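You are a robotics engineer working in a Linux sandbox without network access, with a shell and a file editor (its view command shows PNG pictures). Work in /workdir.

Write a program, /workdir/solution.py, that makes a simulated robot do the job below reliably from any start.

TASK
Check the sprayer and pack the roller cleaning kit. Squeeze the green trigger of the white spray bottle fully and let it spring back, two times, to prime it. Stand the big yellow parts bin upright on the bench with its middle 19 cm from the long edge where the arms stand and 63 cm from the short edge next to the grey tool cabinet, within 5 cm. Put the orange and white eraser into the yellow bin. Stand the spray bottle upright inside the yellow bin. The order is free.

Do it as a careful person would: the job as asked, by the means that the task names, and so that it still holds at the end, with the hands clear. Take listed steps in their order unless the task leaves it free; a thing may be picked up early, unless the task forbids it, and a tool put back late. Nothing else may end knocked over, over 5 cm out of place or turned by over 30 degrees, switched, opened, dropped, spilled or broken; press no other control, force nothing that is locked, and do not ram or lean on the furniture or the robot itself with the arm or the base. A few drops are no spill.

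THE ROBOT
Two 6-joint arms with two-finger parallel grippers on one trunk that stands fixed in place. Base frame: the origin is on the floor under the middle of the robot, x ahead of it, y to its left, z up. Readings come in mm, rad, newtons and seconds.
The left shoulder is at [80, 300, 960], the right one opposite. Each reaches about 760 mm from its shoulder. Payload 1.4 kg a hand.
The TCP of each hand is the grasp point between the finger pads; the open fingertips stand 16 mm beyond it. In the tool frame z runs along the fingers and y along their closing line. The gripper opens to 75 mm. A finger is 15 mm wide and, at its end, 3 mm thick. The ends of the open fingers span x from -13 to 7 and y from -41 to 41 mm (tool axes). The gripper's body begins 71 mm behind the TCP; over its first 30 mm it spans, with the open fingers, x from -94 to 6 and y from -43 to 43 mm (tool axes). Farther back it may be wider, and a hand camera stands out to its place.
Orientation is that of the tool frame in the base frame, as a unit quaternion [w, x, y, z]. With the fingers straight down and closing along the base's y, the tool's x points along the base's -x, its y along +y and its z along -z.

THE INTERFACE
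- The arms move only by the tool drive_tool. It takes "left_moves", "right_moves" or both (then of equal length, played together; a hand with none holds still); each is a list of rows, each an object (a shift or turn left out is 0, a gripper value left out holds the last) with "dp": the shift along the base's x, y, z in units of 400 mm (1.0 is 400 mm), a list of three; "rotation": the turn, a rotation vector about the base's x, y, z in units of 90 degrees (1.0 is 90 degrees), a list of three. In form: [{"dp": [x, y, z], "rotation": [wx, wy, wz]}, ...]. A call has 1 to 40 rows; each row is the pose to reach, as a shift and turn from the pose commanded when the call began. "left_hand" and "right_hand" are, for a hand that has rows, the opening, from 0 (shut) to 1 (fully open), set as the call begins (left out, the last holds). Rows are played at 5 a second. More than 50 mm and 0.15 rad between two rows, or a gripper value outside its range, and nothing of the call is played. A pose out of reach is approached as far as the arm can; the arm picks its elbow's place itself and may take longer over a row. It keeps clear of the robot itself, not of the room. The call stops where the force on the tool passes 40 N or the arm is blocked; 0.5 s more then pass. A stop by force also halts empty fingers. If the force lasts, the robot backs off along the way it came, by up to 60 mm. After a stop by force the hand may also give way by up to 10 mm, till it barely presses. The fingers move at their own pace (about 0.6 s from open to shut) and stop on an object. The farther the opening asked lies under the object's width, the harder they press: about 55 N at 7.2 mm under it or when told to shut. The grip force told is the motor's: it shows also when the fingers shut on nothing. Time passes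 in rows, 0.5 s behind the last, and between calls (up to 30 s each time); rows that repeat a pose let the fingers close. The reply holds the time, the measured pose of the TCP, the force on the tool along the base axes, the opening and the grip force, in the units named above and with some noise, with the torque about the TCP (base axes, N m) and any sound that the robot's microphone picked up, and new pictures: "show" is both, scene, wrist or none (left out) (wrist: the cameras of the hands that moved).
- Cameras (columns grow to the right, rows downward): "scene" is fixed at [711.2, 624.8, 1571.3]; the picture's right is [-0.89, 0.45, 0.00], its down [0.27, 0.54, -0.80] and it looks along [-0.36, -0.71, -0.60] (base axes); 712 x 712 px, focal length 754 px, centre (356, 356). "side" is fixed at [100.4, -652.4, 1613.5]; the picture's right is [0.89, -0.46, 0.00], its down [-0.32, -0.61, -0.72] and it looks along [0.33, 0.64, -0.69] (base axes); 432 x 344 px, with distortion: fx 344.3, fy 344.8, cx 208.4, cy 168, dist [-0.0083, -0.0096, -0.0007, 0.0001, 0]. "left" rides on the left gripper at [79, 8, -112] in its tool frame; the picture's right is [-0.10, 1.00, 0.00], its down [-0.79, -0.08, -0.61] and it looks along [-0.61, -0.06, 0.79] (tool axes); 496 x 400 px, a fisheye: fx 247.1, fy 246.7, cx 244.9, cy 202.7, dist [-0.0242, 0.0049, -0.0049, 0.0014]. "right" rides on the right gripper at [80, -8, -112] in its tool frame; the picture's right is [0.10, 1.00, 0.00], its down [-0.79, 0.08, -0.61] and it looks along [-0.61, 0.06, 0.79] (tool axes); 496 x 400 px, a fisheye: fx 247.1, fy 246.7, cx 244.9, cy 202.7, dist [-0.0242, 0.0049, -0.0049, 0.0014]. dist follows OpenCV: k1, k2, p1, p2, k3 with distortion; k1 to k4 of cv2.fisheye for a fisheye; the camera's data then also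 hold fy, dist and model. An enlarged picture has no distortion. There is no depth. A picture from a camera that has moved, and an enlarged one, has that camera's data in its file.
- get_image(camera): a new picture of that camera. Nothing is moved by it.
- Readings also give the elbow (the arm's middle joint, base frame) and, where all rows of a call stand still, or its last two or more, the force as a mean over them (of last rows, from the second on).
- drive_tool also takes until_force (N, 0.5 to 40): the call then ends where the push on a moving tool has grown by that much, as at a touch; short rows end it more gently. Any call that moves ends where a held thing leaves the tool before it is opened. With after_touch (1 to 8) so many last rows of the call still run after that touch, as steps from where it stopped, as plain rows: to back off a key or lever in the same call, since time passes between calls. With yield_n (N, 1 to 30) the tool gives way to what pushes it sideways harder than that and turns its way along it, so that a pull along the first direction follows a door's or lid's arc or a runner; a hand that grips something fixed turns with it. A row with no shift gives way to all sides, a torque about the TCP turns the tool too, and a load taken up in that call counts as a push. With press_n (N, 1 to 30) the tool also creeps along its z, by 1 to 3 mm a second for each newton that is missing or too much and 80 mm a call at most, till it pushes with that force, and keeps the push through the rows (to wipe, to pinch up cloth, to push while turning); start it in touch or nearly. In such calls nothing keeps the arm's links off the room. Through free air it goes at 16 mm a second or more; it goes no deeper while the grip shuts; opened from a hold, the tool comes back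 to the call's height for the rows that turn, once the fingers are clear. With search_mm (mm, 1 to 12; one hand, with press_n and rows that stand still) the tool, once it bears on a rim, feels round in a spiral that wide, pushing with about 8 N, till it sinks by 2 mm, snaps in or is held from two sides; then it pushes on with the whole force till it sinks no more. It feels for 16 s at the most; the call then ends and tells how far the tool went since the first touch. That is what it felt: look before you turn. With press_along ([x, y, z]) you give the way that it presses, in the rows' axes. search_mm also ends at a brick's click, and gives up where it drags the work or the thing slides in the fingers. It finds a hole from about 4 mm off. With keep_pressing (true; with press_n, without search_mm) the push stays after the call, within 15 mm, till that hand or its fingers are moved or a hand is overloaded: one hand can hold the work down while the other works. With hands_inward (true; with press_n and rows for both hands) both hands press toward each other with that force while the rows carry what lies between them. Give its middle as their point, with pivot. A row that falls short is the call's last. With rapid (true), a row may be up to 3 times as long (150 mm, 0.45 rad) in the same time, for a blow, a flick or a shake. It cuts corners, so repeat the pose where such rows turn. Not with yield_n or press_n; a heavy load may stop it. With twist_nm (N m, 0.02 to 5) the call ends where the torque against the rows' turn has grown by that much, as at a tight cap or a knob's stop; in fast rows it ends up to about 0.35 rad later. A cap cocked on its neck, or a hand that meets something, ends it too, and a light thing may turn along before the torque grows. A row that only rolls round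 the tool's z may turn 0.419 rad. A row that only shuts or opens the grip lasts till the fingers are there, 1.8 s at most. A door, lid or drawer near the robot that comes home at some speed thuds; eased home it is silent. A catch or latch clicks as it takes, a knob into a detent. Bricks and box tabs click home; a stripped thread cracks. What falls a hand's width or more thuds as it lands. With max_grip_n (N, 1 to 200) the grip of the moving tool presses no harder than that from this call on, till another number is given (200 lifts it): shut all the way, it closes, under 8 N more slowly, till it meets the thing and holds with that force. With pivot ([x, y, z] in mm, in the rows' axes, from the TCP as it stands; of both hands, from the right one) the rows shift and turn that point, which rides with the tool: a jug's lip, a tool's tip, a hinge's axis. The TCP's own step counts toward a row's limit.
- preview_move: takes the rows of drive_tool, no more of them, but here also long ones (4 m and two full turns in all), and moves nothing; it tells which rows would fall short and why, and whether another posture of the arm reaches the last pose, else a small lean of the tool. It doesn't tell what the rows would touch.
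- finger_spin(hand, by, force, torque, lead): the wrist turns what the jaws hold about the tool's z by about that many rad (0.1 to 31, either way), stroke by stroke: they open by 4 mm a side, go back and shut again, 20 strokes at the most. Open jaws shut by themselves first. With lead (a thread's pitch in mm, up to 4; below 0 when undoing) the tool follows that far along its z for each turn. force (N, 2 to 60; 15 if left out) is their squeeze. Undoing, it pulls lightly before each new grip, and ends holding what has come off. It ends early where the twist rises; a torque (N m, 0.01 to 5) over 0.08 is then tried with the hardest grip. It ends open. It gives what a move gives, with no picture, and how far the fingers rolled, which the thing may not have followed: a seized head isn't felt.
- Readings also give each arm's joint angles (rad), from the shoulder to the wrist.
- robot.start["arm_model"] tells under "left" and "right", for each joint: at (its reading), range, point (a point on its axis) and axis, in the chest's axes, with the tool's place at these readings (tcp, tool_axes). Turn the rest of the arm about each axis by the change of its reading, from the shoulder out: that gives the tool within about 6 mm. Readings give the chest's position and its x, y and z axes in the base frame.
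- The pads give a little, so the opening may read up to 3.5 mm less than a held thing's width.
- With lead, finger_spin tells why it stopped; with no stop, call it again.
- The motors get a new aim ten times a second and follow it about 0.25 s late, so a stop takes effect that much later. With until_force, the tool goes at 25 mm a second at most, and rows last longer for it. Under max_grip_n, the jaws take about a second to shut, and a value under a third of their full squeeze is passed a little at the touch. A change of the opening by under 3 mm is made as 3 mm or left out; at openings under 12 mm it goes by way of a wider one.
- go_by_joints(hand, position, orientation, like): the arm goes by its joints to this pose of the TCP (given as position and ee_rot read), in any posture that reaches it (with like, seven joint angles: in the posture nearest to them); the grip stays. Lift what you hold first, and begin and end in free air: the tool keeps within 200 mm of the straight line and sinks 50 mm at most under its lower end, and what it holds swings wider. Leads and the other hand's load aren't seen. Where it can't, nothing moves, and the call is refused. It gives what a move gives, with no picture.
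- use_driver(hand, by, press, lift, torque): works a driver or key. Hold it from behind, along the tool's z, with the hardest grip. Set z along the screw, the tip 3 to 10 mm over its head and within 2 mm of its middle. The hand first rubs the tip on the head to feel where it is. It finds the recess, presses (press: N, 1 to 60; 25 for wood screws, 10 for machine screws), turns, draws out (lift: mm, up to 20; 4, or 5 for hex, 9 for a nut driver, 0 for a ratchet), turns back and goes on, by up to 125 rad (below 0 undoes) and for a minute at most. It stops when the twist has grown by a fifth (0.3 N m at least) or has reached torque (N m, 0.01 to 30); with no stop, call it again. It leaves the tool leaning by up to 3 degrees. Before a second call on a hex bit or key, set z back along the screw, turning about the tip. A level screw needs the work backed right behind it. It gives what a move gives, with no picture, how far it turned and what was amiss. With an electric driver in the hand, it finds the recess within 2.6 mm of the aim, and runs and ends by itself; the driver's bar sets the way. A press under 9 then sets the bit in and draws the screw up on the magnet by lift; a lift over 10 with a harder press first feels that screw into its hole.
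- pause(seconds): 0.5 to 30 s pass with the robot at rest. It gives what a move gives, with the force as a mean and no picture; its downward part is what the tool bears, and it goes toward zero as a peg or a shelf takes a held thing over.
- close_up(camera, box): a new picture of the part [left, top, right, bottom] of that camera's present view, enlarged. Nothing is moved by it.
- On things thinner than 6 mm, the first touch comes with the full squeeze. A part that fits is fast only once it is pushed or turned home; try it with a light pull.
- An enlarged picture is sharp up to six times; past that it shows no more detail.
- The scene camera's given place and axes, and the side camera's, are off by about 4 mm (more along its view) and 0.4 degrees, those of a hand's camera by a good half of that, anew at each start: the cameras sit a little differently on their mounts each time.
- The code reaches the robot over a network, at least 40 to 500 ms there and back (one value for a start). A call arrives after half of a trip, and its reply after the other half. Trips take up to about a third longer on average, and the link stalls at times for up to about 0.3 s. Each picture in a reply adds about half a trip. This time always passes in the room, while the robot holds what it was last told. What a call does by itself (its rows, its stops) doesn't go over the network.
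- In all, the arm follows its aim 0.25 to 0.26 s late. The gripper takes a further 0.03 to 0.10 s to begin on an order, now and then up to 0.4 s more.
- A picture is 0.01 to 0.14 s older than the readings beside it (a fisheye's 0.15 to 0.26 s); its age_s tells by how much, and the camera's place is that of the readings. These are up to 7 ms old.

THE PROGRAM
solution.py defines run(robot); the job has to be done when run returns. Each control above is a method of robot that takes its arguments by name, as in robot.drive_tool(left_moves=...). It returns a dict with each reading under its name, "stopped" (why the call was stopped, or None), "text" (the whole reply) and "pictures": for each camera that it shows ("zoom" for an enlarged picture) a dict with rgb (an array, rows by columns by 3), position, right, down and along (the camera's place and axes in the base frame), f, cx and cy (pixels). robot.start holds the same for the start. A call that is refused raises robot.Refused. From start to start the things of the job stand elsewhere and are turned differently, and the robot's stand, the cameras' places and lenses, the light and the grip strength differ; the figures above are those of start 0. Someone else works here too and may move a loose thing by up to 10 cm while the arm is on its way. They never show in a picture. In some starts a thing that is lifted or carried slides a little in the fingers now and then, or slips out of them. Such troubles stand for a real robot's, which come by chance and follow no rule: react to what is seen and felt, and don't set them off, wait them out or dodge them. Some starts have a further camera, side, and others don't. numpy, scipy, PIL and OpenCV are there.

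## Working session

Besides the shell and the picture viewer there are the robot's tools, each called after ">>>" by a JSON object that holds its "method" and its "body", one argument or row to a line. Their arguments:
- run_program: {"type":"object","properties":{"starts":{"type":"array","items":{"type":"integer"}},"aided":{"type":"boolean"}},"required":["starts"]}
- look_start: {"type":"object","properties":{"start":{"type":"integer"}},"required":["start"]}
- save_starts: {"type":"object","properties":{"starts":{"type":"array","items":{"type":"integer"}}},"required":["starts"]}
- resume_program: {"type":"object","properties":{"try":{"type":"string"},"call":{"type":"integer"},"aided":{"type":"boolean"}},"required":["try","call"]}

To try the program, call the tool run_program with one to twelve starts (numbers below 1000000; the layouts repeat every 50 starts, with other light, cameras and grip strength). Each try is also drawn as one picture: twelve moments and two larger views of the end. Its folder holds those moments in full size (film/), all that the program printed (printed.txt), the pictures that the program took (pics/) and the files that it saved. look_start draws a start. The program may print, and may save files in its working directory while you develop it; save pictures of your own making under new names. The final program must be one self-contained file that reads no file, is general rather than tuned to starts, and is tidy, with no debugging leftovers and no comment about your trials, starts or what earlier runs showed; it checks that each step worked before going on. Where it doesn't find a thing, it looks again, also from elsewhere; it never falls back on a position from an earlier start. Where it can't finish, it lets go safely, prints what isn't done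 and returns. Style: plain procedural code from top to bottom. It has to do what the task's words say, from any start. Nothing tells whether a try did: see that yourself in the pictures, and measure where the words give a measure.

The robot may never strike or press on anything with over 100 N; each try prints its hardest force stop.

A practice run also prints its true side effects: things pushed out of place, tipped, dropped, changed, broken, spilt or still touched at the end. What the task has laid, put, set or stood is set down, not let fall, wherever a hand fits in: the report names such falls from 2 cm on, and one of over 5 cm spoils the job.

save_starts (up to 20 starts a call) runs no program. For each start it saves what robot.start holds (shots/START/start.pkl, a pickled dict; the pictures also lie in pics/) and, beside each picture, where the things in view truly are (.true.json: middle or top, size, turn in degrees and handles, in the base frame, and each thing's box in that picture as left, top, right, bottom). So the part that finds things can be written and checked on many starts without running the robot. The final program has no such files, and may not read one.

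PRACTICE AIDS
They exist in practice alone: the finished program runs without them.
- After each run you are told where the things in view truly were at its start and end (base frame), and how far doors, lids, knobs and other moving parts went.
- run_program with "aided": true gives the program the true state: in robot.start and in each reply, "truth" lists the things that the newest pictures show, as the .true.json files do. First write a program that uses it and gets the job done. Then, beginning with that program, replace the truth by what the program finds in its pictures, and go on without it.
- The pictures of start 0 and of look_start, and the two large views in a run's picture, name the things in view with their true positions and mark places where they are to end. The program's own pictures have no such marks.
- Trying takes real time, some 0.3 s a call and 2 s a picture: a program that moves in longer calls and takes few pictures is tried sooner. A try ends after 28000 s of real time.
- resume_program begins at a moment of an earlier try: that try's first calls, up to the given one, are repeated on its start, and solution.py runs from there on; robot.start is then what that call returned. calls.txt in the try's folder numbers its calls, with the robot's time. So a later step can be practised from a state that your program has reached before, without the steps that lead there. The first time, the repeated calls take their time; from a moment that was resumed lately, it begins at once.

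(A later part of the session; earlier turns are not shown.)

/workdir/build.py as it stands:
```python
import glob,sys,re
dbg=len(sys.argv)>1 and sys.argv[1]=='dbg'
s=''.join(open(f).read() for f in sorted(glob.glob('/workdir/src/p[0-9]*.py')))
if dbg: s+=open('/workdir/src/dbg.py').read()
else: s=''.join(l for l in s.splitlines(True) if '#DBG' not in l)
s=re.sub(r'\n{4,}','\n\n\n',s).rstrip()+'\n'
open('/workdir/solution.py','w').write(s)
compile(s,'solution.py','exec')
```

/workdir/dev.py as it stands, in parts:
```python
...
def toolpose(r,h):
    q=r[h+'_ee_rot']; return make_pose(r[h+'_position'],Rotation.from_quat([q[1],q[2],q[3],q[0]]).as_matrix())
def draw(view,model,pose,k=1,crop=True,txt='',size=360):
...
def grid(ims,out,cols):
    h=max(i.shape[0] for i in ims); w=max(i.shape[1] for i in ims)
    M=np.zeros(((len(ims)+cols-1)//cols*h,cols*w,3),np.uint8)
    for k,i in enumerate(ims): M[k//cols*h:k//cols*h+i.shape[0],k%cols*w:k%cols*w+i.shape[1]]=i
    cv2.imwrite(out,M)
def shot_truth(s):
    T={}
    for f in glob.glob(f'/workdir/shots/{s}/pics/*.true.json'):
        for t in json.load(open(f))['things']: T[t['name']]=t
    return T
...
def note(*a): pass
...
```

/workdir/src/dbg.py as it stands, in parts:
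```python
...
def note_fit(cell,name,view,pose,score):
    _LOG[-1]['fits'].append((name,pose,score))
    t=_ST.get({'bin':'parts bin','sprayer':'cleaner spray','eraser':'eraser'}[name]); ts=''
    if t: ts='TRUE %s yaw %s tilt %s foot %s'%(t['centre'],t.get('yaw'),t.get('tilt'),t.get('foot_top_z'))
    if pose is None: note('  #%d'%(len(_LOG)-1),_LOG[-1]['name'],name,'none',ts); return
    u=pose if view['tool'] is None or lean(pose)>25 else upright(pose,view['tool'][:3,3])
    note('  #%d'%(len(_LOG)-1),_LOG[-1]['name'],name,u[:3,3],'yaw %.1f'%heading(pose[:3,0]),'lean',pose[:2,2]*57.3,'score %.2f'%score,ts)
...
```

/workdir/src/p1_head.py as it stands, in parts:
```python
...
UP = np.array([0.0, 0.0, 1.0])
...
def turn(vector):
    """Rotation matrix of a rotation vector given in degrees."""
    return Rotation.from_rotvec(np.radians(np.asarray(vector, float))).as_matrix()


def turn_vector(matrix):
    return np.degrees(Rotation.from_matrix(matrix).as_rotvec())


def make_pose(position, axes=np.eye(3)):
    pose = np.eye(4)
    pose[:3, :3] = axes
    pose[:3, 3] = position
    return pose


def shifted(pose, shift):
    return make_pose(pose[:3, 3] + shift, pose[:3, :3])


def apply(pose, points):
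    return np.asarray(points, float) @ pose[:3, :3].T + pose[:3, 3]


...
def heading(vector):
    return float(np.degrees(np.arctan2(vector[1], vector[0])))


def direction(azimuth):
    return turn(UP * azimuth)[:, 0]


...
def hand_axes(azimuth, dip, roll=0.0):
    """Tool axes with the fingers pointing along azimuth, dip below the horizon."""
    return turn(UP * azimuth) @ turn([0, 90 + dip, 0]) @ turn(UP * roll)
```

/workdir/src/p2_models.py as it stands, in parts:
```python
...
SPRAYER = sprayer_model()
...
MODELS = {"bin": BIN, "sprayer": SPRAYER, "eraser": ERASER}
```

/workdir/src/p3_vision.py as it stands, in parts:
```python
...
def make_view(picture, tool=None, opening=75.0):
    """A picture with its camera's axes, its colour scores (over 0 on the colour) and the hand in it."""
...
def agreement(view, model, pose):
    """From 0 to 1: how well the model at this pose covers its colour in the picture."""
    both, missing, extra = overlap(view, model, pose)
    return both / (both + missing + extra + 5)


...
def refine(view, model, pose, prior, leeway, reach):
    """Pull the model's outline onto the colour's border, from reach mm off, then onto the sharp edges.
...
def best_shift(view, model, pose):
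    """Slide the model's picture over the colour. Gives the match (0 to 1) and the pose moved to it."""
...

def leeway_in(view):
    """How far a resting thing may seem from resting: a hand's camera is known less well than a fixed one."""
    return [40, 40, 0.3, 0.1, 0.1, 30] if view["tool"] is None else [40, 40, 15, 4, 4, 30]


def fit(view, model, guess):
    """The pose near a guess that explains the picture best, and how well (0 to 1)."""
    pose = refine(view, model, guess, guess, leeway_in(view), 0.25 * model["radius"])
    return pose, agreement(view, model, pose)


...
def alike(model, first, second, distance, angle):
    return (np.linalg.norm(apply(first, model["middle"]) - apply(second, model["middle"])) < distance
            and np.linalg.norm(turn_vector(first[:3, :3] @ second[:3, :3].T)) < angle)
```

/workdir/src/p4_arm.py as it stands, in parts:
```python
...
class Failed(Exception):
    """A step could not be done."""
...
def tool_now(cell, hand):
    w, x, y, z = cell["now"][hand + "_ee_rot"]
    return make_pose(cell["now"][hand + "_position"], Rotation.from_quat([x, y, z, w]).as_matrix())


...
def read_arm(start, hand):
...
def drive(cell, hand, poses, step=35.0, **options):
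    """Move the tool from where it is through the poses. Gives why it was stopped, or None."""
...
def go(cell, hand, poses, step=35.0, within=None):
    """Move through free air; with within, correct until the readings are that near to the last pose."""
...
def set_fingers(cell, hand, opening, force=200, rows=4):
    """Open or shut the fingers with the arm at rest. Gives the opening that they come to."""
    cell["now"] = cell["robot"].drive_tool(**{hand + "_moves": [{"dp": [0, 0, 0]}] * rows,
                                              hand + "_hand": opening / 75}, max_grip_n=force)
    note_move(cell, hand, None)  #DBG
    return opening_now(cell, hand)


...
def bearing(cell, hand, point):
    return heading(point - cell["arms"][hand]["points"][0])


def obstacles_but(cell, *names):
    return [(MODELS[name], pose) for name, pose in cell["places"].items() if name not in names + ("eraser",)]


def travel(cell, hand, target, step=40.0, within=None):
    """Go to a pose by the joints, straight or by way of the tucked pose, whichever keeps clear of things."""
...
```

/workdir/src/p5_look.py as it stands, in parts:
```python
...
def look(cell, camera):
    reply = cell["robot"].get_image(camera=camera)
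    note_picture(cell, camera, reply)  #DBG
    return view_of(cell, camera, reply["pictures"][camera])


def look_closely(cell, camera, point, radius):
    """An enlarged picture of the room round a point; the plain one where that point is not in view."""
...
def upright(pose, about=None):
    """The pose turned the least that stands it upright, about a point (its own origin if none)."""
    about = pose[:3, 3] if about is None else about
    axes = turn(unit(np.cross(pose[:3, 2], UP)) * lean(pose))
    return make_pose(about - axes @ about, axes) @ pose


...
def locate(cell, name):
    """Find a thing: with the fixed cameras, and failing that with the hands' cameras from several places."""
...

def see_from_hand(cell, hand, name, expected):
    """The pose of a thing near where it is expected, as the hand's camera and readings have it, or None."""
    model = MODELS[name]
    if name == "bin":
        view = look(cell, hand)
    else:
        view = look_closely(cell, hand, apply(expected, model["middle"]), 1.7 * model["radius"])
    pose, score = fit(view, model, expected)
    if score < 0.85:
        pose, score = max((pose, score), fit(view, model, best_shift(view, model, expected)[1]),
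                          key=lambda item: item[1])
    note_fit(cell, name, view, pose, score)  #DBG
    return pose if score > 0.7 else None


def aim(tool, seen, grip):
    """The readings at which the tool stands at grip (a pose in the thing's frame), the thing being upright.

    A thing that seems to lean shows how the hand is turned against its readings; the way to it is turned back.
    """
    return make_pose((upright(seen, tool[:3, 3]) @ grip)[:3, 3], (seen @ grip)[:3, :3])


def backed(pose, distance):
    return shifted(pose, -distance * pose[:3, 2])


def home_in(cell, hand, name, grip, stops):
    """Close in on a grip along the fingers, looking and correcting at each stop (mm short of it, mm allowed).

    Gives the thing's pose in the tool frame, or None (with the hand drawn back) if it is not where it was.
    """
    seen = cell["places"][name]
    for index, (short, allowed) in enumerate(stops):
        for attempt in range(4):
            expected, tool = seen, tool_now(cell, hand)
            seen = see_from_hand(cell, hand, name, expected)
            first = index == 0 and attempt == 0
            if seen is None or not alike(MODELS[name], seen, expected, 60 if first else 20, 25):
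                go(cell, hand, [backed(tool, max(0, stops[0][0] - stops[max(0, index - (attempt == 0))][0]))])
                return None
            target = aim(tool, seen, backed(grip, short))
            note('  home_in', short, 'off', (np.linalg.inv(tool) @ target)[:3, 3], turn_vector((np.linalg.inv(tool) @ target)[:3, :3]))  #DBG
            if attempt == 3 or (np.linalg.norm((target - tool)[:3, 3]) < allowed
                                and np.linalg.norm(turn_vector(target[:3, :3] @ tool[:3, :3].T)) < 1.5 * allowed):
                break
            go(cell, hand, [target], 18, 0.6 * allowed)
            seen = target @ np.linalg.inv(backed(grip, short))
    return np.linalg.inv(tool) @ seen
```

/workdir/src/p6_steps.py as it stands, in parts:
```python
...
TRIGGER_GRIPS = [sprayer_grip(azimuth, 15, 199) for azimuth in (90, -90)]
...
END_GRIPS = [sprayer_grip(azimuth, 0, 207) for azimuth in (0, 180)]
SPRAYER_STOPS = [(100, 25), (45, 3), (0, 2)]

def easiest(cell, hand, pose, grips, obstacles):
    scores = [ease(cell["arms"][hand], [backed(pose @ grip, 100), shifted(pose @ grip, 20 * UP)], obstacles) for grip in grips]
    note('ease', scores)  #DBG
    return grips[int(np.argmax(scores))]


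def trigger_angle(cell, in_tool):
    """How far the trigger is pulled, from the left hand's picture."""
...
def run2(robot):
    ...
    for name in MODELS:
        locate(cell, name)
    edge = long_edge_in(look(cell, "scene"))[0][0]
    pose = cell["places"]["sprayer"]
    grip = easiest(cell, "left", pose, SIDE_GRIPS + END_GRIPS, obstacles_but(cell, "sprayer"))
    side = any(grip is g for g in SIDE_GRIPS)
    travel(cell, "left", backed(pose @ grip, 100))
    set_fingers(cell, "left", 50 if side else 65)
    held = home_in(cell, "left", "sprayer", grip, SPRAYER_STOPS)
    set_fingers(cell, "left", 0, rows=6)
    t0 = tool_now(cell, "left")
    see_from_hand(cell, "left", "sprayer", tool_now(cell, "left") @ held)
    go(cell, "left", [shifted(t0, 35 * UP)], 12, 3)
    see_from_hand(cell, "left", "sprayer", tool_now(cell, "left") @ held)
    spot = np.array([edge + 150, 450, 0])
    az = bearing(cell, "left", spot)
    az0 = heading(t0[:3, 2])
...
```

View /workdir/v/f.png

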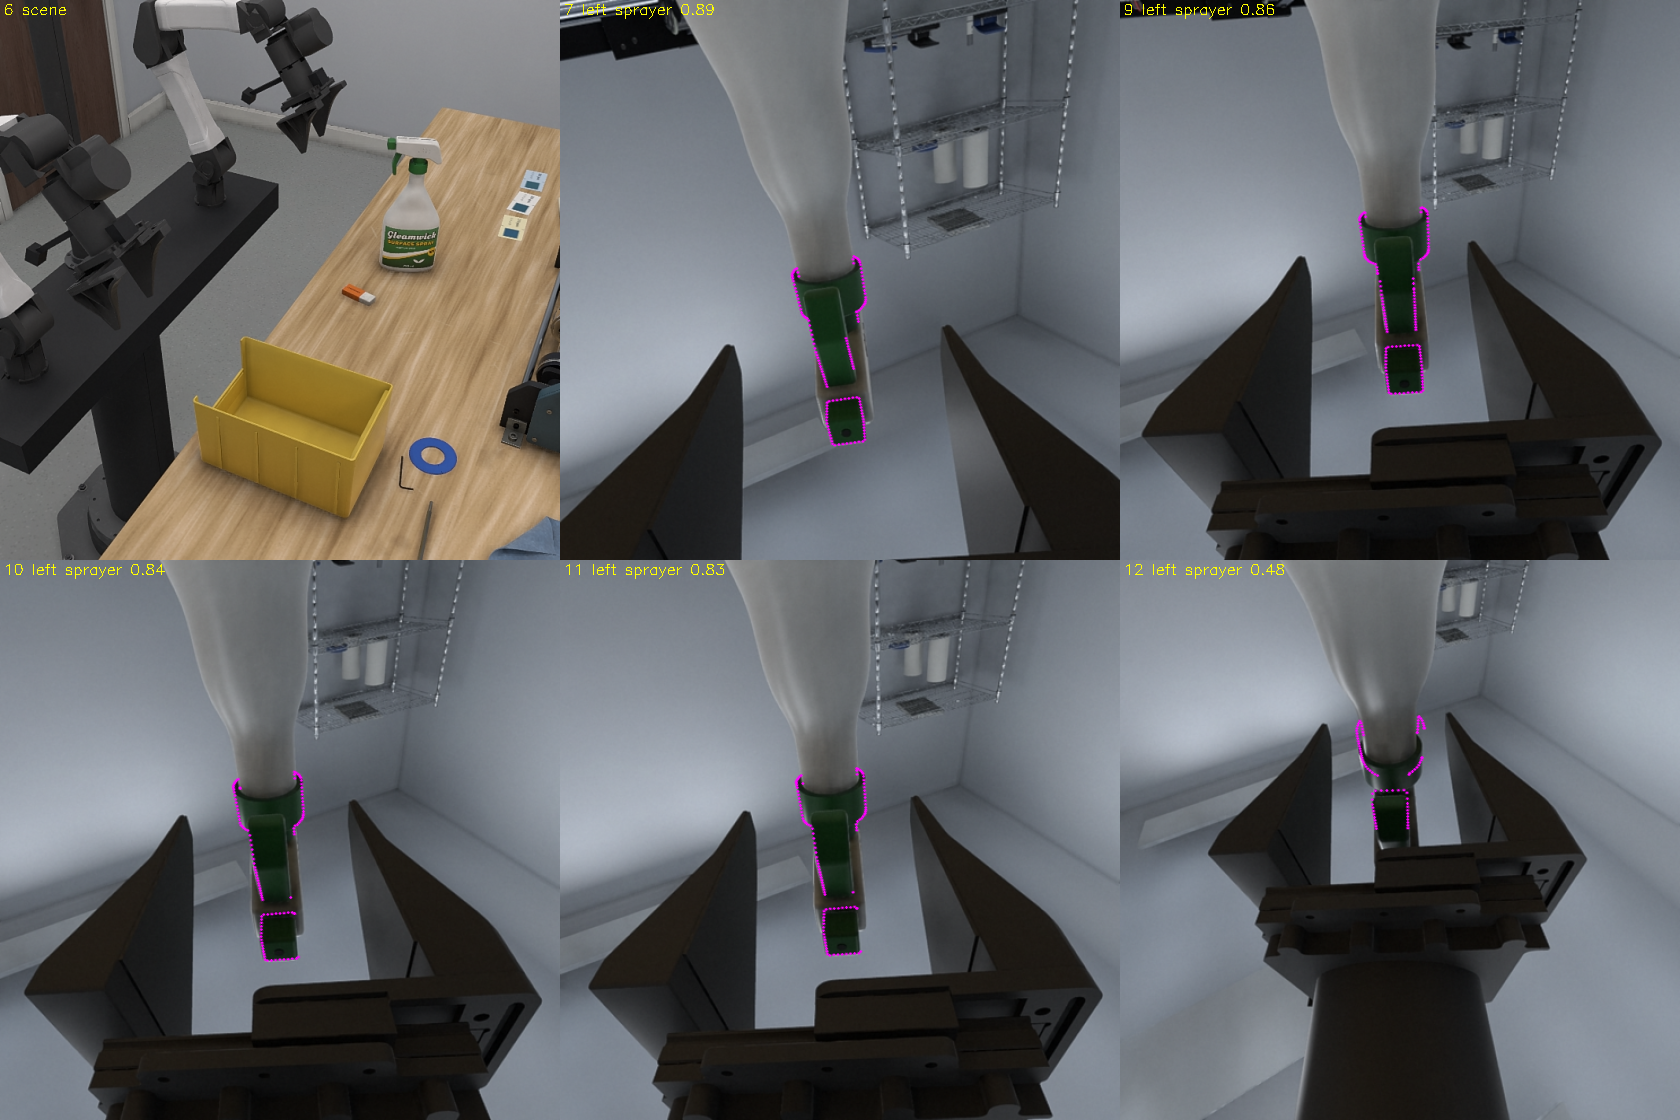

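```bash
cd /workdir && cat > t5.py <<'E'
from dev import *
for s in range(20):
    T=shot_truth(s)
    k=[n for n in T if 'strip' in n]
    if not k: print(s,'no strip'); continue
    sx,sy=T[k[0]]['centre'][:2] if 'centre' in T[k[0]] else T[k[0]]['top'][:2]
    g=np.array([sx+60,sy-220])
    out=[]
    for n,t in T.items():
        c=t.get('centre') or t.get('top')
        if c is None or 'strip' in n or n in('cleaner spray trigger',): continue
        d=np.array(c[:2])-g
        if np.linalg.norm(d)<260 and n not in('parts bin','eraser','cleaner spray'): out.append('%s(%d,%d|%s)'%(n[:12],d[0],d[1],'x'.join('%d'%v for v in t.get('size',[]))))
    b=T['parts bin']
    print(s,g,'bin',np.array(b['centre'][:2])-g,b['yaw']-90,*out)
print(T['parts bin'])
print(T['cleaner spray']); print(T['cleaner spray trigger']); print(T['eraser'])
st=pickle.load(open('shots/0/start.pkl','rb')); print(read_arm(st,'left')['range']*57.3)
E
python3 t5.py
```

```text
0 [520. -70.] bin [ -49. -160.] -88.0 small hex ke(121,-161|57x20x3) blue disc ri(125,-131|) blue disc ri(149,-140|) blue scoring(131,-98|26x60x2)
1 [570. -70.] bin [ -40. -200.] -180.0 small hex ke(121,-161|57x20x3) blue disc ri(125,-131|) blue scoring(131,-98|26x60x2) blue disc ri(149,-140|)
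2 [ 570. -120.] bin [ -95. -220.] -268.0 small hex ke(121,-161|57x20x3) blue disc ri(125,-131|) blue scoring(131,-98|26x60x2) blue disc ri(149,-140|) blue disc le(165,-99|) blue disc le(169,-124|)
3 [570. -70.] bin [ -38. -179.] -179.0 small hex ke(121,-161|57x20x3) blue disc ri(125,-131|) blue scoring(131,-98|26x60x2) blue disc ri(149,-140|)
4 [520. -70.] bin [ -61. -159.] 1.0 small hex ke(121,-161|57x20x3) blue disc ri(125,-131|) blue disc ri(149,-140|) blue scoring(131,-98|26x60x2)
5 [570. -70.] bin [-111. -153.] -269.0 small hex ke(121,-161|57x20x3) blue disc ri(125,-131|) blue disc ri(149,-140|) blue scoring(131,-98|26x60x2)
6 [570. -70.] bin [ -38. -147.] -1.0 small hex ke(121,-161|57x20x3) blue disc ri(125,-131|) blue scoring(131,-98|26x60x2) blue disc ri(149,-140|) blue disc le(169,-124|) blue disc le(165,-99|)
7 [570. -70.] bin [ -40. -200.] -180.0 small hex ke(121,-161|57x20x3) blue disc ri(125,-131|) blue scoring(131,-98|26x60x2) blue disc ri(149,-140|)
8 [570. -70.] bin [ -59. -187.] -179.0 small hex ke(121,-161|57x20x3) blue disc ri(125,-131|) blue disc ri(149,-140|) blue scoring(131,-98|26x60x2) blue disc le(169,-124|)
9 [ 570. -120.] bin [ -40. -200.] -180.0 small hex ke(121,-161|57x20x3) blue disc ri(125,-131|) blue scoring(131,-98|26x60x2) blue disc ri(149,-140|) blue disc le(165,-99|) blue disc le(169,-124|)
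10 [570. -70.] bin [  19. -103.] -89.0 small hex ke(121,-161|57x20x3) blue disc ri(125,-131|) blue scoring(131,-98|26x60x2) blue disc ri(149,-140|) blue disc le(169,-124|)
11 [570. -70.] bin [ -53. -277.] -91.0 small hex ke(121,-161|57x20x3) blue disc ri(125,-131|) blue scoring(131,-98|26x60x2) blue disc ri(149,-140|)
12 [570. -70.] bin [ -35. -314.] -180.0 small hex ke(121,-161|57x20x3) blue disc ri(125,-131|) blue scoring(131,-98|26x60x2) blue disc ri(149,-140|) blue disc le(169,-124|) blue disc le(165,-99|)
13 [ 570. -120.] bin [-104. -131.] 0.0 small hex ke(121,-161|57x20x3) blue disc ri(125,-131|) blue disc ri(149,-140|) blue scoring(131,-98|26x60x2) blue disc le(169,-124|)
14 [570. -70.] bin [ -40. -200.] -180.0 small hex ke(121,-161|57x20x3) blue disc ri(125,-131|) blue scoring(131,-98|26x60x2) blue disc ri(149,-140|)
15 [520. -70.] bin [ -40. -200.] -180.0 small hex ke(121,-161|57x20x3) blue disc ri(125,-131|) blue disc ri(149,-140|) blue scoring(131,-98|26x60x2)
16 [520. -70.] bin [ -81. -240.] -179.0
17 [570. -20.] bin [ -37. -298.] 89.0 small hex ke(121,-161|57x20x3) blue disc ri(125,-131|) blue scoring(131,-98|26x60x2) blue disc ri(149,-140|)
18 [570. -20.] bin [   4. -272.] -93.0 small hex ke(121,-161|57x20x3) blue disc ri(125,-131|) blue disc ri(149,-140|) blue scoring(131,-98|26x60x2)
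19 [520. -20.] bin [  10. -223.] -90.0 small hex ke(121,-161|57x20x3) blue disc ri(125,-131|) blue disc ri(149,-140|) blue scoring(131,-98|26x60x2)
{'name': 'parts bin', 'centre': [530.0, -243.0, 922.0], 'size': [150.0, 235.0, 125.0], 'yaw': 0.0, 'tilt': 0, 'foot_top_z': [860.0, 985.0], 'handles': [[529.0, -357.0, 925.0]], 'box': [-23, 258, 78, 376]}
{'name': 'cleaner spray', 'centre': [500.0, 319.0, 995.0], 'size': [111.0, 58.0, 270.0], 'yaw': -161.0, 'tilt': 0, 'foot_top_z': [860.0, 1130.0], 'box': [242, 289, 251, 306]}
{'name': 'cleaner spray trigger', 'centre': [535.0, 331.0, 1085.0], 'handles': [[542.0, 333.0, 1080.0]], 'moves': 'turns', 'axis': [-0.32, 0.95, 0.0], 'pivot': [531.0, 329.0, 1108.0], 'now': -0.0, 'shut_open': [0.0, 20.0]}
{'name': 'eraser', 'centre': [382.0, 279.0, 866.0], 'size': [62.0, 22.0, 12.0], 'yaw': 138.0, 'tilt': 0, 'foot_top_z': [860.0, 872.0], 'box': [196, 222, 258, 276]}
[[-148.  173.]
 [ -88.  118.]
 [   2.  175.]
 [ -88.   88.]
 [   2.  178.]
 [-118.  118.]]
```

```bash
cd /workdir && cat > t6.py <<'E'
from dev import *
L=pickle.load(open('runs/005_start7/log.pkl','rb'))
ims=[]
for i in (7,9,12):
    l=L[i]; h='left'
    tool=toolpose(l['r'],h); v=make_view(l['pic'],tool,l['r'][h+'_opening']); v['position']+=tool[:3,:3]@l['mounts'][h]
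    print(v['rgb'].shape,v['f'])
    pose=l['fits'][0][1]
    v2=dict(v); v2['rgb']=(255*(v['rgb']/255.)**0.55).astype(np.uint8)
    ims.append(draw(v2,SPRAYER,pose,size=600,txt=str(i)))
grid(ims,'v/f.png',3)
E
python3 t6.py
```

```text
(496, 496, 3) 406.3
(496, 496, 3) 318.8
(496, 496, 3) 232.3
```

View /workdir/v/f.png

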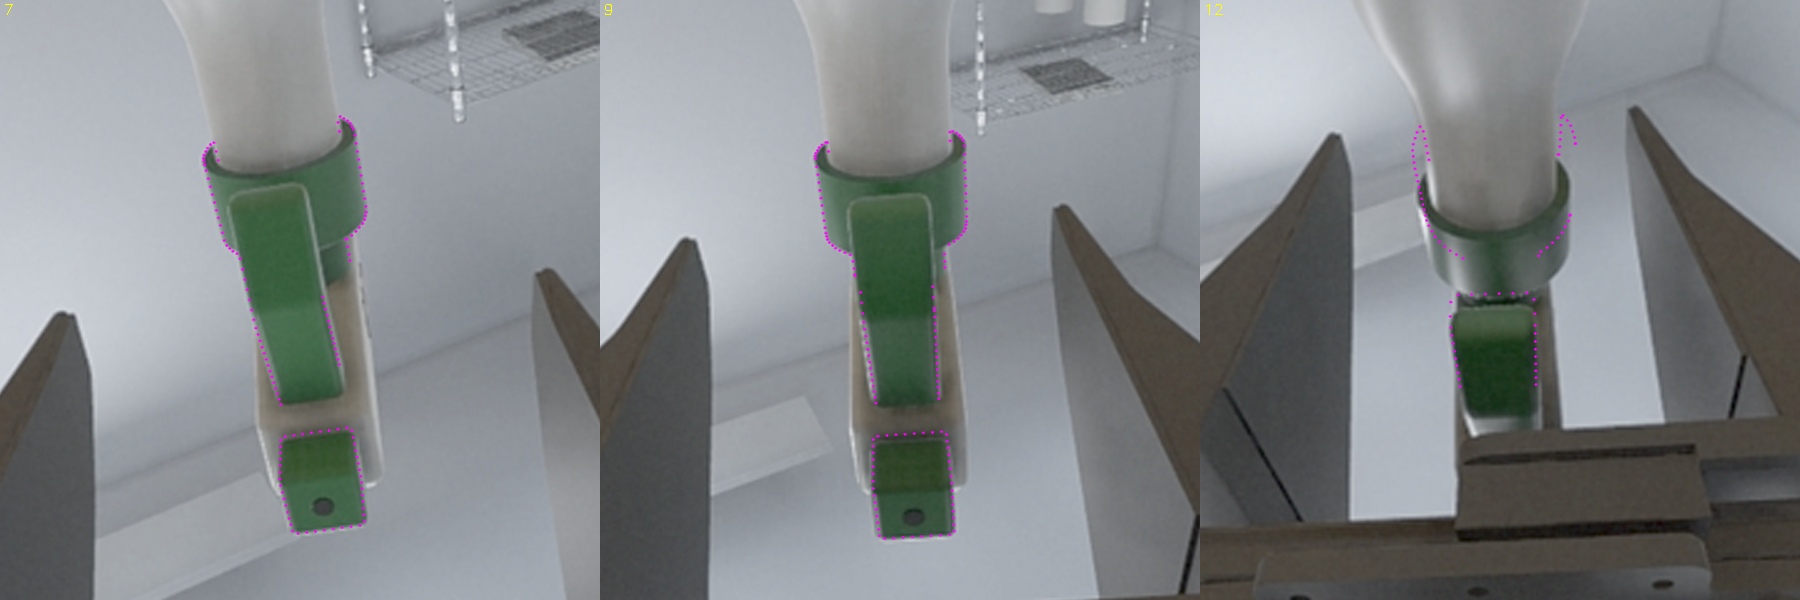

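```bash
cd /workdir && python3 - <<'E'
import re
s=open('src/p3_vision.py').read()
s=s.replace('''def leeway_in(view):
    """How far a resting thing may seem from resting: a hand's camera is known less well than a fixed one."""
    return [40, 40, 0.3, 0.1, 0.1, 30] if view["tool"] is None else [40, 40, 15, 4, 4, 30]


def fit(view, model, guess):
    """The pose near a guess that explains the picture best, and how well (0 to 1)."""
    pose = refine(view, model, guess, guess, leeway_in(view), 0.25 * model["radius"])
    return pose, agreement(view, model, pose)
''','''def fit(view, model, guess, tilt=3.0):
    """The pose near a guess that explains the picture best, and how well (0 to 1).

    In a hand's picture a resting thing may seem raised and tilted, as the hand is not quite where it is read.
    """
    leeway = [40, 40, 0.3, 0.1, 0.1, 30] if view["tool"] is None else [40, 40, 15, tilt, tilt, 30]
    pose = refine(view, model, guess, guess, leeway, 0.25 * model["radius"])
    return pose, agreement(view, model, pose)
''')
open('src/p3_vision.py','w').write(s)
s=open('src/p5_look.py').read()
a=s.index('def see_from_hand'); b=s.index('def aim')
s=s[:a]+'''def see_from_hand(cell, hand, name, expected, tilt=3.0):
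    """The pose of a thing near where it is expected, as the hand's camera and readings have it, or None."""
    model = MODELS[name]
    if name == "bin":
        view = look(cell, hand)
    else:
        view = look_closely(cell, hand, apply(expected, model["middle"]), 1.7 * model["radius"])
    pose, score = fit(view, model, expected, tilt)
    if score < 0.85:
        pose, score = max((pose, score), fit(view, model, best_shift(view, model, expected)[1], tilt),
                          key=lambda item: item[1])
    note_fit(cell, name, view, pose, score)  #DBG
    return pose if score > 0.65 else None


'''+s[b:]
a=s.index('def home_in')
s=s[:a]+'''def home_in(cell, hand, name, grip, stops):
    """Close in on a grip along the fingers, looking and correcting at each stop (mm short of it, mm allowed).

    Gives the readings at which the tool is at the grip, and notes where the thing is.
    """
    expected, first = cell["places"][name], True
    for short, allowed in stops:
        for _ in range(3):
            if not first:
                go(cell, hand, [target], 18, 0.7 * allowed)
                expected = target @ np.linalg.inv(waiting)
            tool, waiting = tool_now(cell, hand), backed(grip, short)
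            seen = see_from_hand(cell, hand, name, expected, 3.0 if first else 0.7)
            if seen is None or not alike(MODELS[name], seen, expected, 60 if first else 20, 25):
                raise Failed(f"the {name} is not where it was seen")
            target, first = aim(tool, seen, waiting), False
            note('  home_in', short, 'off', (np.linalg.inv(tool) @ target)[:3, 3], turn_vector((np.linalg.inv(tool) @ target)[:3, :3]))  #DBG
            if (np.linalg.norm((target - tool)[:3, 3]) < allowed
                    and np.linalg.norm(turn_vector(target[:3, :3] @ tool[:3, :3].T)) < 1.5 * allowed):
                break
'''
s=s[:a]+'''def home_in(cell, hand, name, grip, stops):
    """Close in on a grip along the fingers, looking and correcting at each stop (mm short of it, mm allowed).

    Gives the readings at which the tool will be at the grip, and notes where the thing stands.
    """
    tool, expected = tool_now(cell, hand), cell["places"][name]
    seen = see_from_hand(cell, hand, name, expected)
    if seen is None or not alike(MODELS[name], seen, expected, 70, 30):
        raise Failed(f"the {name} is not where it was seen")
    for short, allowed in stops:
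        waiting = backed(grip, short)
        for _ in range(3):
            target = aim(tool, seen, waiting)
            note('  home_in', short, 'off', (np.linalg.inv(tool) @ target)[:3, 3], turn_vector((np.linalg.inv(tool) @ target)[:3, :3]))  #DBG
            if (np.linalg.norm((target - tool)[:3, 3]) < allowed
                    and np.linalg.norm(turn_vector(target[:3, :3] @ tool[:3, :3].T)) < allowed):
                break
            go(cell, hand, [target], 18, allowed)
            tool, expected = tool_now(cell, hand), target @ np.linalg.inv(waiting)
            seen = see_from_hand(cell, hand, name, expected, 1.0)
            if seen is None or not alike(MODELS[name], seen, expected, 20, 20):
                raise Failed(f"the {name} is not where it was seen")
    cell["places"][name] = upright(seen, tool[:3, 3])
    return aim(tool, seen, grip)
'''
open('src/p5_look.py','w').write(s)
s=open('src/p6_steps.py').read()
s=s.replace("SPRAYER_STOPS = [(100, 25), (45, 3), (0, 2)]","SPRAYER_STOPS = [(100, 15), (40, 4)]")
a=s.index('    held = home_in(cell, "left", "sprayer", grip, SPRAYER_STOPS)')
s=s[:a]+'''    t0 = home_in(cell, "left", "sprayer", grip, SPRAYER_STOPS)
    go(cell, "left", [t0], 12, 2)
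    held = np.linalg.inv(grip)
    see_from_hand(cell, "left", "sprayer", tool_now(cell, "left") @ held)
    set_fingers(cell, "left", 0, rows=6)
    t0 = tool_now(cell, "left")
    see_from_hand(cell, "left", "sprayer", tool_now(cell, "left") @ held)
    go(cell, "left", [shifted(t0, 35 * UP)], 12, 3)
    look_closely(cell, "scene", apply(pose, [0,0,150]), 180)
    note('     foot', _ST['cleaner spray']['foot_top_z'], _ST['cleaner spray']['tilt'])
    spot = np.array([edge + 150, 450, 0])
    az = bearing(cell, "left", spot)
    az0 = heading(t0[:3, 2])
    az1 = az - 45 * np.sign(heading(grip[:3, 2]) * -1) if side else az - 45
    t1 = make_pose([*(spot - 6 * direction(az1))[:2], t0[2, 3]], turn(UP * (az1 - az0)) @ t0[:3, :3])
    go(cell, "left", [shifted(t1, 35 * UP)], 18, 3)
    see_from_hand(cell, "left", "sprayer", tool_now(cell, "left") @ held)
    note('     foot', _ST['cleaner spray']['foot_top_z'], _ST['cleaner spray']['tilt'])
    for k in range(11):
        drive(cell, "left", [shifted(tool_now(cell, "left"), -5 * UP)])
        look(cell, "left") if k % 2 == 0 else None
        note('     foot', _ST['cleaner spray']['foot_top_z'], _ST['cleaner spray']['tilt'])
    go(cell, "left", [shifted(t1, 35 * UP)], 18, 3)
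    drive(cell, "left", [shifted(t1, -15 * UP)], 5, until_force=6)
    look(cell, "left")
    note('     foot', _ST['cleaner spray']['foot_top_z'], _ST['cleaner spray']['tilt'])
    set_fingers(cell, "left", 50 if side else 65, rows=5)
    seen = see_from_hand(cell, "left", "sprayer", tool_now(cell, "left") @ held)
    pose = cell["places"]["sprayer"] = upright(tool_now(cell, "left") @ held, tool_now(cell, "left")[:3, 3])
    go(cell, "left", [backed(make_pose(tool_now(cell, "left")[:3,3], hand_axes(az1, 0)), 100)], 20)
    grip = easiest(cell, "left", pose, TRIGGER_GRIPS, obstacles_but(cell, "sprayer"))
    travel(cell, "left", backed(pose @ grip, 100))
    set_fingers(cell, "left", 75)
    go(cell, "left", [home_in(cell, "left", "sprayer", grip, SPRAYER_STOPS)], 12, 2)
    held = np.linalg.inv(grip)
    trigger_angle(cell, held)
    for k in range(2):
        set_fingers(cell, "left", 0, rows=6)
        trigger_angle(cell, held)
        if k == 0: look_closely(cell, "scene", apply(pose, SPRAYER["middle"]), 80)
        set_fingers(cell, "left", 75, rows=6)
        trigger_angle(cell, held)
    go(cell, "left", [backed(tool_now(cell, "left"), 100)], 20)
    locate(cell, "sprayer")
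'''
open('src/p6_steps.py','w').write(s)
E
python3 build.py dbg
```

```text
(no output)
```

>>> {"method": "run_program", "body": {
  "starts": [7,0],
  "aided": true
}}

```text
start 7: the program ran to its end; ended at 101 s after 86 calls; force stops 0; side effects: none; picture: runs/006_start7/film.png
truly, at the start (base frame, mm): cleaner spray trigger middle [491.0, 239.0, 1085.0], turned to -0.0 degrees (shut 0.0, open 20.0); parts bin middle [530.0, -270.0, 922.0], turned -90.0 degrees; workbench front strip top [510.0, 150.0, 860.0], turned -90.0 degrees; eraser middle [481.0, 117.0, 866.0], turned -13.0 degrees; cleaner spray middle [525.0, 254.0, 995.0], turned 24.0 degrees; small hex key middle [691.0, -231.0, 861.0], turned -75.0 degrees; yellow disc left tip middle [680.0, -434.0, 861.0], turned to -0.0 degrees (shut 0.0, open 50.0); blue disc right wing middle [695.0, -201.0, 861.0], turned to -0.0 degrees (shut 0.0, open 50.0); yellow disc left wing middle [676.0, -459.0, 861.0], turned to -0.0 degrees (shut 0.0, open 50.0); blue scoring disc middle [701.0, -168.0, 861.0], turned -50.0 degrees; yellow disc right tip middle [705.0, -425.0, 861.0], turned to -0.0 degrees (shut 0.0, open 50.0); light test card middle [685.0, 480.0, 860.0], its own corners [[658.0, 523.0, 860.0], [664.0, 433.0, 860.0], [712.0, 437.0, 860.0], [706.0, 527.0, 860.0]], 100% lying open; blue disc right tip middle [719.0, -210.0, 861.0], turned to -0.0 degrees (shut 0.0, open 50.0); yellow scoring disc middle [707.0, -470.0, 861.0], turned 110.0 degrees; tommy bar middle [745.0, -320.0, 863.0], turned 8.0 degrees; yellow disc right wing middle [724.0, -441.0, 861.0], turned to -0.0 degrees (shut 0.0, open 50.0)
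truly, at the end (base frame, mm): cleaner spray trigger middle [469.0, 428.0, 1085.0], turned to -0.0 degrees (shut 0.0, open 20.0); parts bin middle [530.0, -270.0, 922.0], turned -90.0 degrees; workbench front strip top [510.0, 150.0, 860.0], turned -90.0 degrees; eraser middle [481.0, 117.0, 866.0], turned -13.0 degrees; cleaner spray middle [502.0, 412.0, 995.0], turned -27.0 degrees; light test card middle [685.0, 480.0, 860.0], its own corners [[658.0, 523.0, 860.0], [664.0, 433.0, 860.0], [712.0, 437.0, 860.0], [706.0, 527.0, 860.0]], 100% lying open; medium test card middle [685.0, 590.0, 860.0], its own corners [[666.0, 637.0, 860.0], [656.0, 548.0, 860.0], [704.0, 543.0, 860.0], [714.0, 632.0, 860.0]], 100% lying open; left anvil wheel middle [850.0, 290.0, 912.0], turned to -0.0 degrees (shut 0.0, open 360.0)
truly, parts that move: cleaner spray trigger turns from 0 (shut) to 20 (open) degrees: -0 at the start, -0 to 20 on the way, -0 at the end; yellow disc left tip turns from 0 (shut) to 50 (open) degrees: -0 at the start, -0 to -0 on the way, -0 at the end; blue disc right wing turns from 0 (shut) to 50 (open) degrees: -0 at the start, -0 to -0 on the way, -0 at the end; yellow disc left wing turns from 0 (shut) to 50 (open) degrees: -0 at the start, -0 to -0 on the way, -0 at the end; yellow disc right tip turns from 0 (shut) to 50 (open) degrees: -0 at the start, -0 to -0 on the way, -0 at the end; blue disc right tip turns from 0 (shut) to 50 (open) degrees: -0 at the start, -0 to -0 on the way, -0 at the end; yellow disc right wing turns from 0 (shut) to 50 (open) degrees: -0 at the start, -0 to -0 on the way, -0 at the end; blue disc left tip turns from 0 (shut) to 50 (open) degrees: -0 at the start, -0 to -0 on the way, -0 at the end

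start 0: the program ran to its end; ended at 115 s after 91 calls; force stops 0; side effects: none; picture: runs/006_start0/film.png
truly, at the start (base frame, mm): cleaner spray trigger middle [546.0, 296.0, 1085.0], turned to -0.0 degrees (shut 0.0, open 20.0); parts bin middle [471.0, -230.0, 922.0], turned 2.0 degrees; workbench front strip top [460.0, 150.0, 860.0], turned -90.0 degrees; eraser middle [449.0, 255.0, 866.0], turned -153.0 degrees; cleaner spray middle [555.0, 260.0, 995.0], turned -75.0 degrees; yellow disc left tip middle [630.0, -434.0, 861.0], turned to -0.0 degrees (shut 0.0, open 50.0); yellow disc left wing middle [626.0, -459.0, 861.0], turned to -0.0 degrees (shut 0.0, open 50.0); yellow disc right tip middle [655.0, -425.0, 861.0], turned to -0.0 degrees (shut 0.0, open 50.0); small hex key middle [641.0, -231.0, 861.0], turned -75.0 degrees; light test card middle [635.0, 480.0, 860.0], its own corners [[608.0, 523.0, 860.0], [614.0, 433.0, 860.0], [662.0, 437.0, 860.0], [656.0, 527.0, 860.0]], 100% lying open; yellow scoring disc middle [657.0, -470.0, 861.0], turned 110.0 degrees; yellow disc right wing middle [674.0, -441.0, 861.0], turned to -0.0 degrees (shut 0.0, open 50.0); blue disc right wing middle [645.0, -201.0, 861.0], turned to -0.0 degrees (shut 0.0, open 50.0); tommy bar middle [695.0, -320.0, 863.0], turned 8.0 degrees; blue disc right tip middle [669.0, -210.0, 861.0], turned to -0.0 degrees (shut 0.0, open 50.0); blue scoring disc middle [651.0, -168.0, 861.0], turned -50.0 degrees
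truly, at the end (base frame, mm): cleaner spray trigger middle [498.0, 471.0, 1085.0], turned to -0.0 degrees (shut 0.0, open 20.0); parts bin middle [471.0, -230.0, 922.0], turned 2.0 degrees; workbench front strip top [460.0, 150.0, 860.0], turned -90.0 degrees; eraser middle [449.0, 255.0, 866.0], turned -153.0 degrees; cleaner spray middle [479.0, 440.0, 995.0], turned -121.0 degrees; small hex key middle [641.0, -231.0, 861.0], turned -75.0 degrees; yellow disc left tip middle [630.0, -434.0, 861.0], turned to -0.0 degrees (shut 0.0, open 50.0); blue disc right wing middle [645.0, -201.0, 861.0], turned to -0.0 degrees (shut 0.0, open 50.0); yellow disc left wing middle [626.0, -459.0, 861.0], turned to -0.0 degrees (shut 0.0, open 50.0); blue scoring disc middle [651.0, -168.0, 861.0], turned -50.0 degrees; yellow disc right tip middle [655.0, -425.0, 861.0], turned to -0.0 degrees (shut 0.0, open 50.0); blue disc right tip middle [669.0, -210.0, 861.0], turned to -0.0 degrees (shut 0.0, open 50.0)
truly, parts that move: cleaner spray trigger turns from 0 (shut) to 20 (open) degrees: -0 at the start, -0 to 20 on the way, -0 at the end; yellow disc left tip turns from 0 (shut) to 50 (open) degrees: -0 at the start, -0 to -0 on the way, -0 at the end; yellow disc left wing turns from 0 (shut) to 50 (open) degrees: -0 at the start, -0 to -0 on the way, -0 at the end; yellow disc right tip turns from 0 (shut) to 50 (open) degrees: -0 at the start, -0 to -0 on the way, -0 at the end; yellow disc right wing turns from 0 (shut) to 50 (open) degrees: -0 at the start, -0 to -0 on the way, -0 at the end; blue disc right wing turns from 0 (shut) to 50 (open) degrees: -0 at the start, -0 to -0 on the way, -0 at the end; blue disc right tip turns from 0 (shut) to 50 (open) degrees: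 -0 at the start, -0 to -0 on the way, -0 at the end; blue disc left tip turns from 0 (shut) to 50 (open) degrees: -0 at the start, -0 to -0 on the way, -0 at the end
```

```bash
cd /workdir && sed -n '9,200p' runs/006_start7/dbg.txt | cut -c1-175 | sed 's/sprayer //; s/TRUE/T/'
```

```text
ease [-1.0, -1.0, -1.0, 29.311830109214668]
    t18.8 l [ 430.   218.4 1071.6] err [0.3 0.3 4.6] F [1.1, 1.0, 1.3] op 74.9 0.1 
    t20.2 l [ 429.7  218.4 1069.4] err None F [0.3, 0.9, 0.1] op 65.0 0.0 
  #7 left [526.  254.8 870.3] yaw -155.6 lean [-3.3  4.5] score 0.87 T [525.0, 254.0, 995.0] yaw 24.0 tilt 0 foot [860.0, 1130.0]
  home_in 100 off [-7.9 -6.7 -3.3] [-0.2 -1.9 -5.2]
  home_in 40 off [-8.5 -6.4 56.7] [-0.2 -1.9 -5.2]
    t22.3 l [ 480.1  235.4 1075. ] err [-4.  -0.4 -2.3] F [-2.8, 0.5, -1.1] op 65.0 0.1 
    t23.3 l [ 484.5  235.2 1078.9] err [ 0.4 -0.6  1.6] F [-4.4, 1.1, -0.7] op 65.0 0.0 
  #8 left [526.6 257.5 872.7] yaw -156.0 lean [-3.4  4.2] score 0.86 T [525.0, 254.0, 995.0] yaw 24.0 tilt 0 foot [860.0, 1130.0]
  home_in 40 off [-1.1  3.2  1.6] [ 0.4 -0.   0.6]
    t25.4 l [ 521.9  256.6 1080.2] err [0.8 1.5 0.5] F [-4.1, -0.1, -0.5] op 65.0 0.1 
  #9 left [525.7 257.4 871. ] yaw -155.3 lean [-0.3  5.6] score 0.74 T [525.0, 254.0, 995.0] yaw 24.0 tilt 0 foot [860.0, 1130.0]
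    t27.7 l [ 522.6  255.9 1078.8] err None F [-3.2, 1.2, 0.3] op 32.7 56.5 
  #10 left [520.4 255.2 867.7] yaw -156.0 lean [-2.8  3.1] score 0.75 T [525.0, 254.0, 995.0] yaw 24.0 tilt 0 foot [860.0, 1130.0]
    t29.7 l [ 525.2  252.9 1081.8] err [  2.6  -3.  -32. ] F [1.4, -0.6, -8.0] op 32.3 55.7 
    t31.4 l [ 522.3  254.8 1083.6] err [ -0.3  -1.1 -30.2] F [0.5, 0.4, -10.3] op 32.3 55.4 
    t33.2 l [ 524.9  256.1 1098.5] err [  2.3   0.2 -15.3] F [-0.4, 0.2, -9.6] op 32.3 56.1 
    t34.7 l [ 525.5  256.4 1112.1] err [ 2.9  0.5 -1.7] F [1.9, -0.5, -9.0] op 32.3 55.9 
    t35.7 l [ 524.4  256.1 1116.5] err [1.8 0.2 2.7] F [3.7, -1.1, -7.7] op 32.3 56.4 
    t36.6 l [ 522.6  256.2 1116.4] err [0.  0.3 2.6] F [5.3, -1.4, -6.7] op 32.3 56.3 
     foot [890.0, 1166.0] 3
    t40.3 l [ 520.8  454.5 1144.9] err [-5.2  1.7 31.1] F [-3.4, -4.7, -8.1] op 32.3 56.0 
    t42.3 l [ 525.7  459.3 1108.8] err [-0.3  6.5 -5. ] F [2.6, 2.2, -7.4] op 32.3 55.6 
    t43.6 l [ 527.6  451.8 1106. ] err [ 1.6 -1.  -7.8] F [3.0, 3.7, -8.5] op 32.3 56.3 
    t44.5 l [ 527.1  451.8 1113. ] err [ 1.1 -1.  -0.8] F [3.2, 2.9, -8.1] op 32.3 55.8 
  #12 left [524.6 453.8 900.7] yaw 153.8 lean [0.2 6.4] score 0.80 T [531.0, 446.0, 1028.0] yaw -26.0 tilt 7 foot [887.0, 1168.0]
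     foot [887.0, 1168.0] 7
    t45.8 l [ 526.9  451.7 1111.3] err [-0.2 -0.1  3.3] F [4.2, 3.9, -6.7] op 32.3 56.0 
     foot [886.0, 1166.0] 7
    t46.8 l [ 525.8  451.5 1107.7] err [-1.1 -0.2  1.4] F [3.2, 2.7, -6.9] op 32.3 56.3 
     foot [882.0, 1163.0] 7
    t47.7 l [ 524.3  450.7 1102.5] err [-1.5 -0.8 -0.2] F [2.8, 2.5, -7.6] op 32.3 56.1 
     foot [878.0, 1158.0] 7
    t48.8 l [ 524.   450.  1101.1] err [-0.3 -0.7  3.6] F [2.5, 1.7, -5.9] op 32.3 55.7 
     foot [876.0, 1157.0] 7
    t49.7 l [ 523.   449.3 1097.8] err [-1.  -0.7  1.7] F [1.5, 1.7, -6.1] op 32.3 55.7 
     foot [873.0, 1154.0] 7
    t50.7 l [ 521.7  448.4 1093.5] err [-1.3 -0.9  0.7] F [1.8, 0.5, -6.5] op 32.3 56.3 
     foot [869.0, 1150.0] 7
    t51.7 l [ 521.3  448.6 1092.5] err [-0.4  0.2  4. ] F [0.5, -0.4, -5.6] op 32.3 55.6 
     foot [868.0, 1149.0] 7
    t52.7 l [ 521.6  448.2 1087.9] err [ 0.3 -0.4  0.4] F [0.4, -0.1, -5.2] op 32.3 56.5 
     foot [863.0, 1144.0] 7
    t53.7 l [ 520.9  448.  1083. ] err [-0.7 -0.2  0.1] F [0.1, -0.2, -5.3] op 32.3 55.8 
     foot [858.0, 1139.0] 7
    t54.7 l [ 520.7  447.8 1081.7] err [-0.2 -0.2  3.7] F [-0.9, 0.1, -5.4] op 32.3 56.0 
     foot [857.0, 1138.0] 6
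    t55.6 l [ 520.5  447.8 1081.5] err [-0.2  0.   4.8] F [-1.0, -0.5, -3.4] op 32.3 56.2 
     foot [857.0, 1138.0] 6
    t57.3 l [ 527.3  453.  1097.8] err [  1.3   0.2 -16. ] F [-3.1, -2.8, -9.1] op 32.3 56.1 
    t58.6 l [ 528.8  455.2 1102.8] err [  2.8   2.4 -11. ] F [-0.9, -0.9, -10.8] op 32.3 56.3 
    t60.0 l [ 528.7  454.2 1112.8] err [ 2.7  1.4 -1. ] F [2.6, 1.6, -10.1] op 32.3 56.0 
    t60.9 l [ 526.8  452.7 1120.4] err [ 0.8 -0.1  6.6] F [4.4, 3.0, -7.1] op 32.3 55.8 
    t61.9 l [ 524.9  451.4 1116.8] err [-1.1 -1.4  3. ] F [3.8, 1.5, -7.1] op 32.3 55.9 
    t62.8 l [ 524.4  451.7 1116.2] err [-1.6 -1.1  2.4] F [1.8, 0.1, -7.5] op 32.3 56.0 
    t64.0 l [ 522.3  449.5 1078.8] err [-3.7 -3.3 15. ] F [0.6, 1.5, -4.7] op 32.7 56.4 stopped in row 3 (left hand): the force on the tool changed by as much as was asked; th
     foot [858.0, 1135.0] 12
    t65.8 l [ 526.   451.4 1096.4] err None F [0.9, 0.9, -3.4] op 65.4 0.4 
  #20 left [520.1 434.8 872.5] yaw 157.4 lean [2.4 7.8] score 0.83 T [513.0, 429.0, 997.0] yaw -26.0 tilt 8 foot [859.0, 1134.0]
    t68.3 l [ 439.2  497.6 1113.3] err [ 2.   0.3 16.9] F [2.5, 3.0, 0.7] op 65.4 0.1 
ease [-1.0, 11.368674838805426]
    t74.9 l [ 466.1  362.7 1095.9] err [-2.5  0.9  7.5] F [-0.6, 0.5, 1.8] op 65.4 0.0 
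    t76.4 l [ 466.2  362.6 1095.8] err None F [0.3, -0.2, 2.3] op 74.9 0.0 
  #21 left [503.1 414.2 870. ] yaw 150.6 lean [-4.7  2.8] score 0.83 T [504.0, 412.0, 995.0] yaw -30.0 tilt 0 foot [860.0, 1130.0]
  home_in 100 off [ 26.7   9.  -42.8] [ 1.2  0.3 -5.6]
    t78.5 l [ 439.8  328.1 1063.7] err [ 1.8 -1.1 -5.3] F [3.2, -0.4, 0.3] op 74.9 0.0 
  #22 left [501.4 410.9 866.6] yaw 149.7 lean [-4.2  2.3] score 0.82 T [504.0, 412.0, 995.0] yaw -30.0 tilt 0 foot [860.0, 1130.0]
  home_in 100 off [-2.2  3.6 -3.3] [ 1.3 -0.1 -0.2]
  home_in 40 off [-2.1  2.2 56.7] [ 1.3 -0.1 -0.2]
    t80.7 l [ 460.4  377.7 1067.4] err [-4.8 -1.1  1.8] F [-4.4, -0.1, 0.3] op 74.9 0.1 
    t81.6 l [ 465.3  378.3 1065.6] err [ 0.1 -0.5  0. ] F [-3.7, 0.1, -0.4] op 74.9 0.1 
  #23 left [502.4 414.5 868.9] yaw 150.5 lean [-4.4  2. ] score 0.84 T [504.0, 412.0, 995.0] yaw -30.0 tilt 0 foot [860.0, 1130.0]
  home_in 40 off [-2.3  0.4  3.8] [-0.7 -0.5  0. ]
    t82.9 l [ 467.   381.9 1066.6] err [ 0.3  0.  -1.3] F [-1.3, -0.1, -0.5] op 74.9 0.1 
  #24 left [501.6 413.7 868.4] yaw 150.2 lean [-4.3  1.6] score 0.83 T [504.0, 412.0, 995.0] yaw -30.0 tilt 0 foot [860.0, 1130.0]
  home_in 40 off [-0.9  0.7 -1.2] [-0.  -0.6 -0.2]
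    t85.1 l [ 484.4  415.4 1068.9] err [-1.2 -0.5  1.5] F [-4.1, -0.8, -0.5] op 74.9 0.0 
    t86.1 l [ 485.7  416.2 1066.6] err [ 0.1  0.3 -0.8] F [-3.8, -0.3, -0.5] op 74.9 0.1 
trigger [np.float64(0.71), np.float64(0.65), np.float64(0.56), np.float64(0.46), np.float64(0.38)] -0.0
    t88.8 l [ 488.6  415.  1066.1] err None F [-2.1, -0.2, 1.2] op 52.1 55.6  heard: click
trigger [np.float64(0.56), np.float64(0.61), np.float64(0.66), np.float64(0.65), np.float64(0.64)] 20.0
    t91.7 l [ 487.2  416.2 1066.7] err None F [-2.1, 0.1, 0.0] op 74.9 0.1 
trigger [np.float64(0.68), np.float64(0.61), np.float64(0.53), np.float64(0.46), np.float64(0.39)] -0.0
    t94.5 l [ 488.6  415.6 1066.3] err None F [-3.0, -0.4, -0.1] op 52.1 55.6  heard: click
trigger [np.float64(0.57), np.float64(0.59), np.float64(0.66), np.float64(0.65), np.float64(0.66)] 20.0
    t97.2 l [ 487.3  417.  1066.9] err None F [-2.1, -0.2, 0.4] op 74.9 0.1 
trigger [np.float64(0.67), np.float64(0.59), np.float64(0.51), np.float64(0.43), np.float64(0.34)] -0.0
    t100.3 l [ 442.1  331.4 1063.3] err [ 4.4  1.2 -1.8] F [2.6, 0.5, 0.5] op 74.9 0.1 
  #32 scene [503.2 418.1 859.9] yaw 153.2 lean [0. 0.] score 0.84 T [502.0, 412.0, 995.0] yaw -27.0 tilt 0 foot [860.0, 1130.0]
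```

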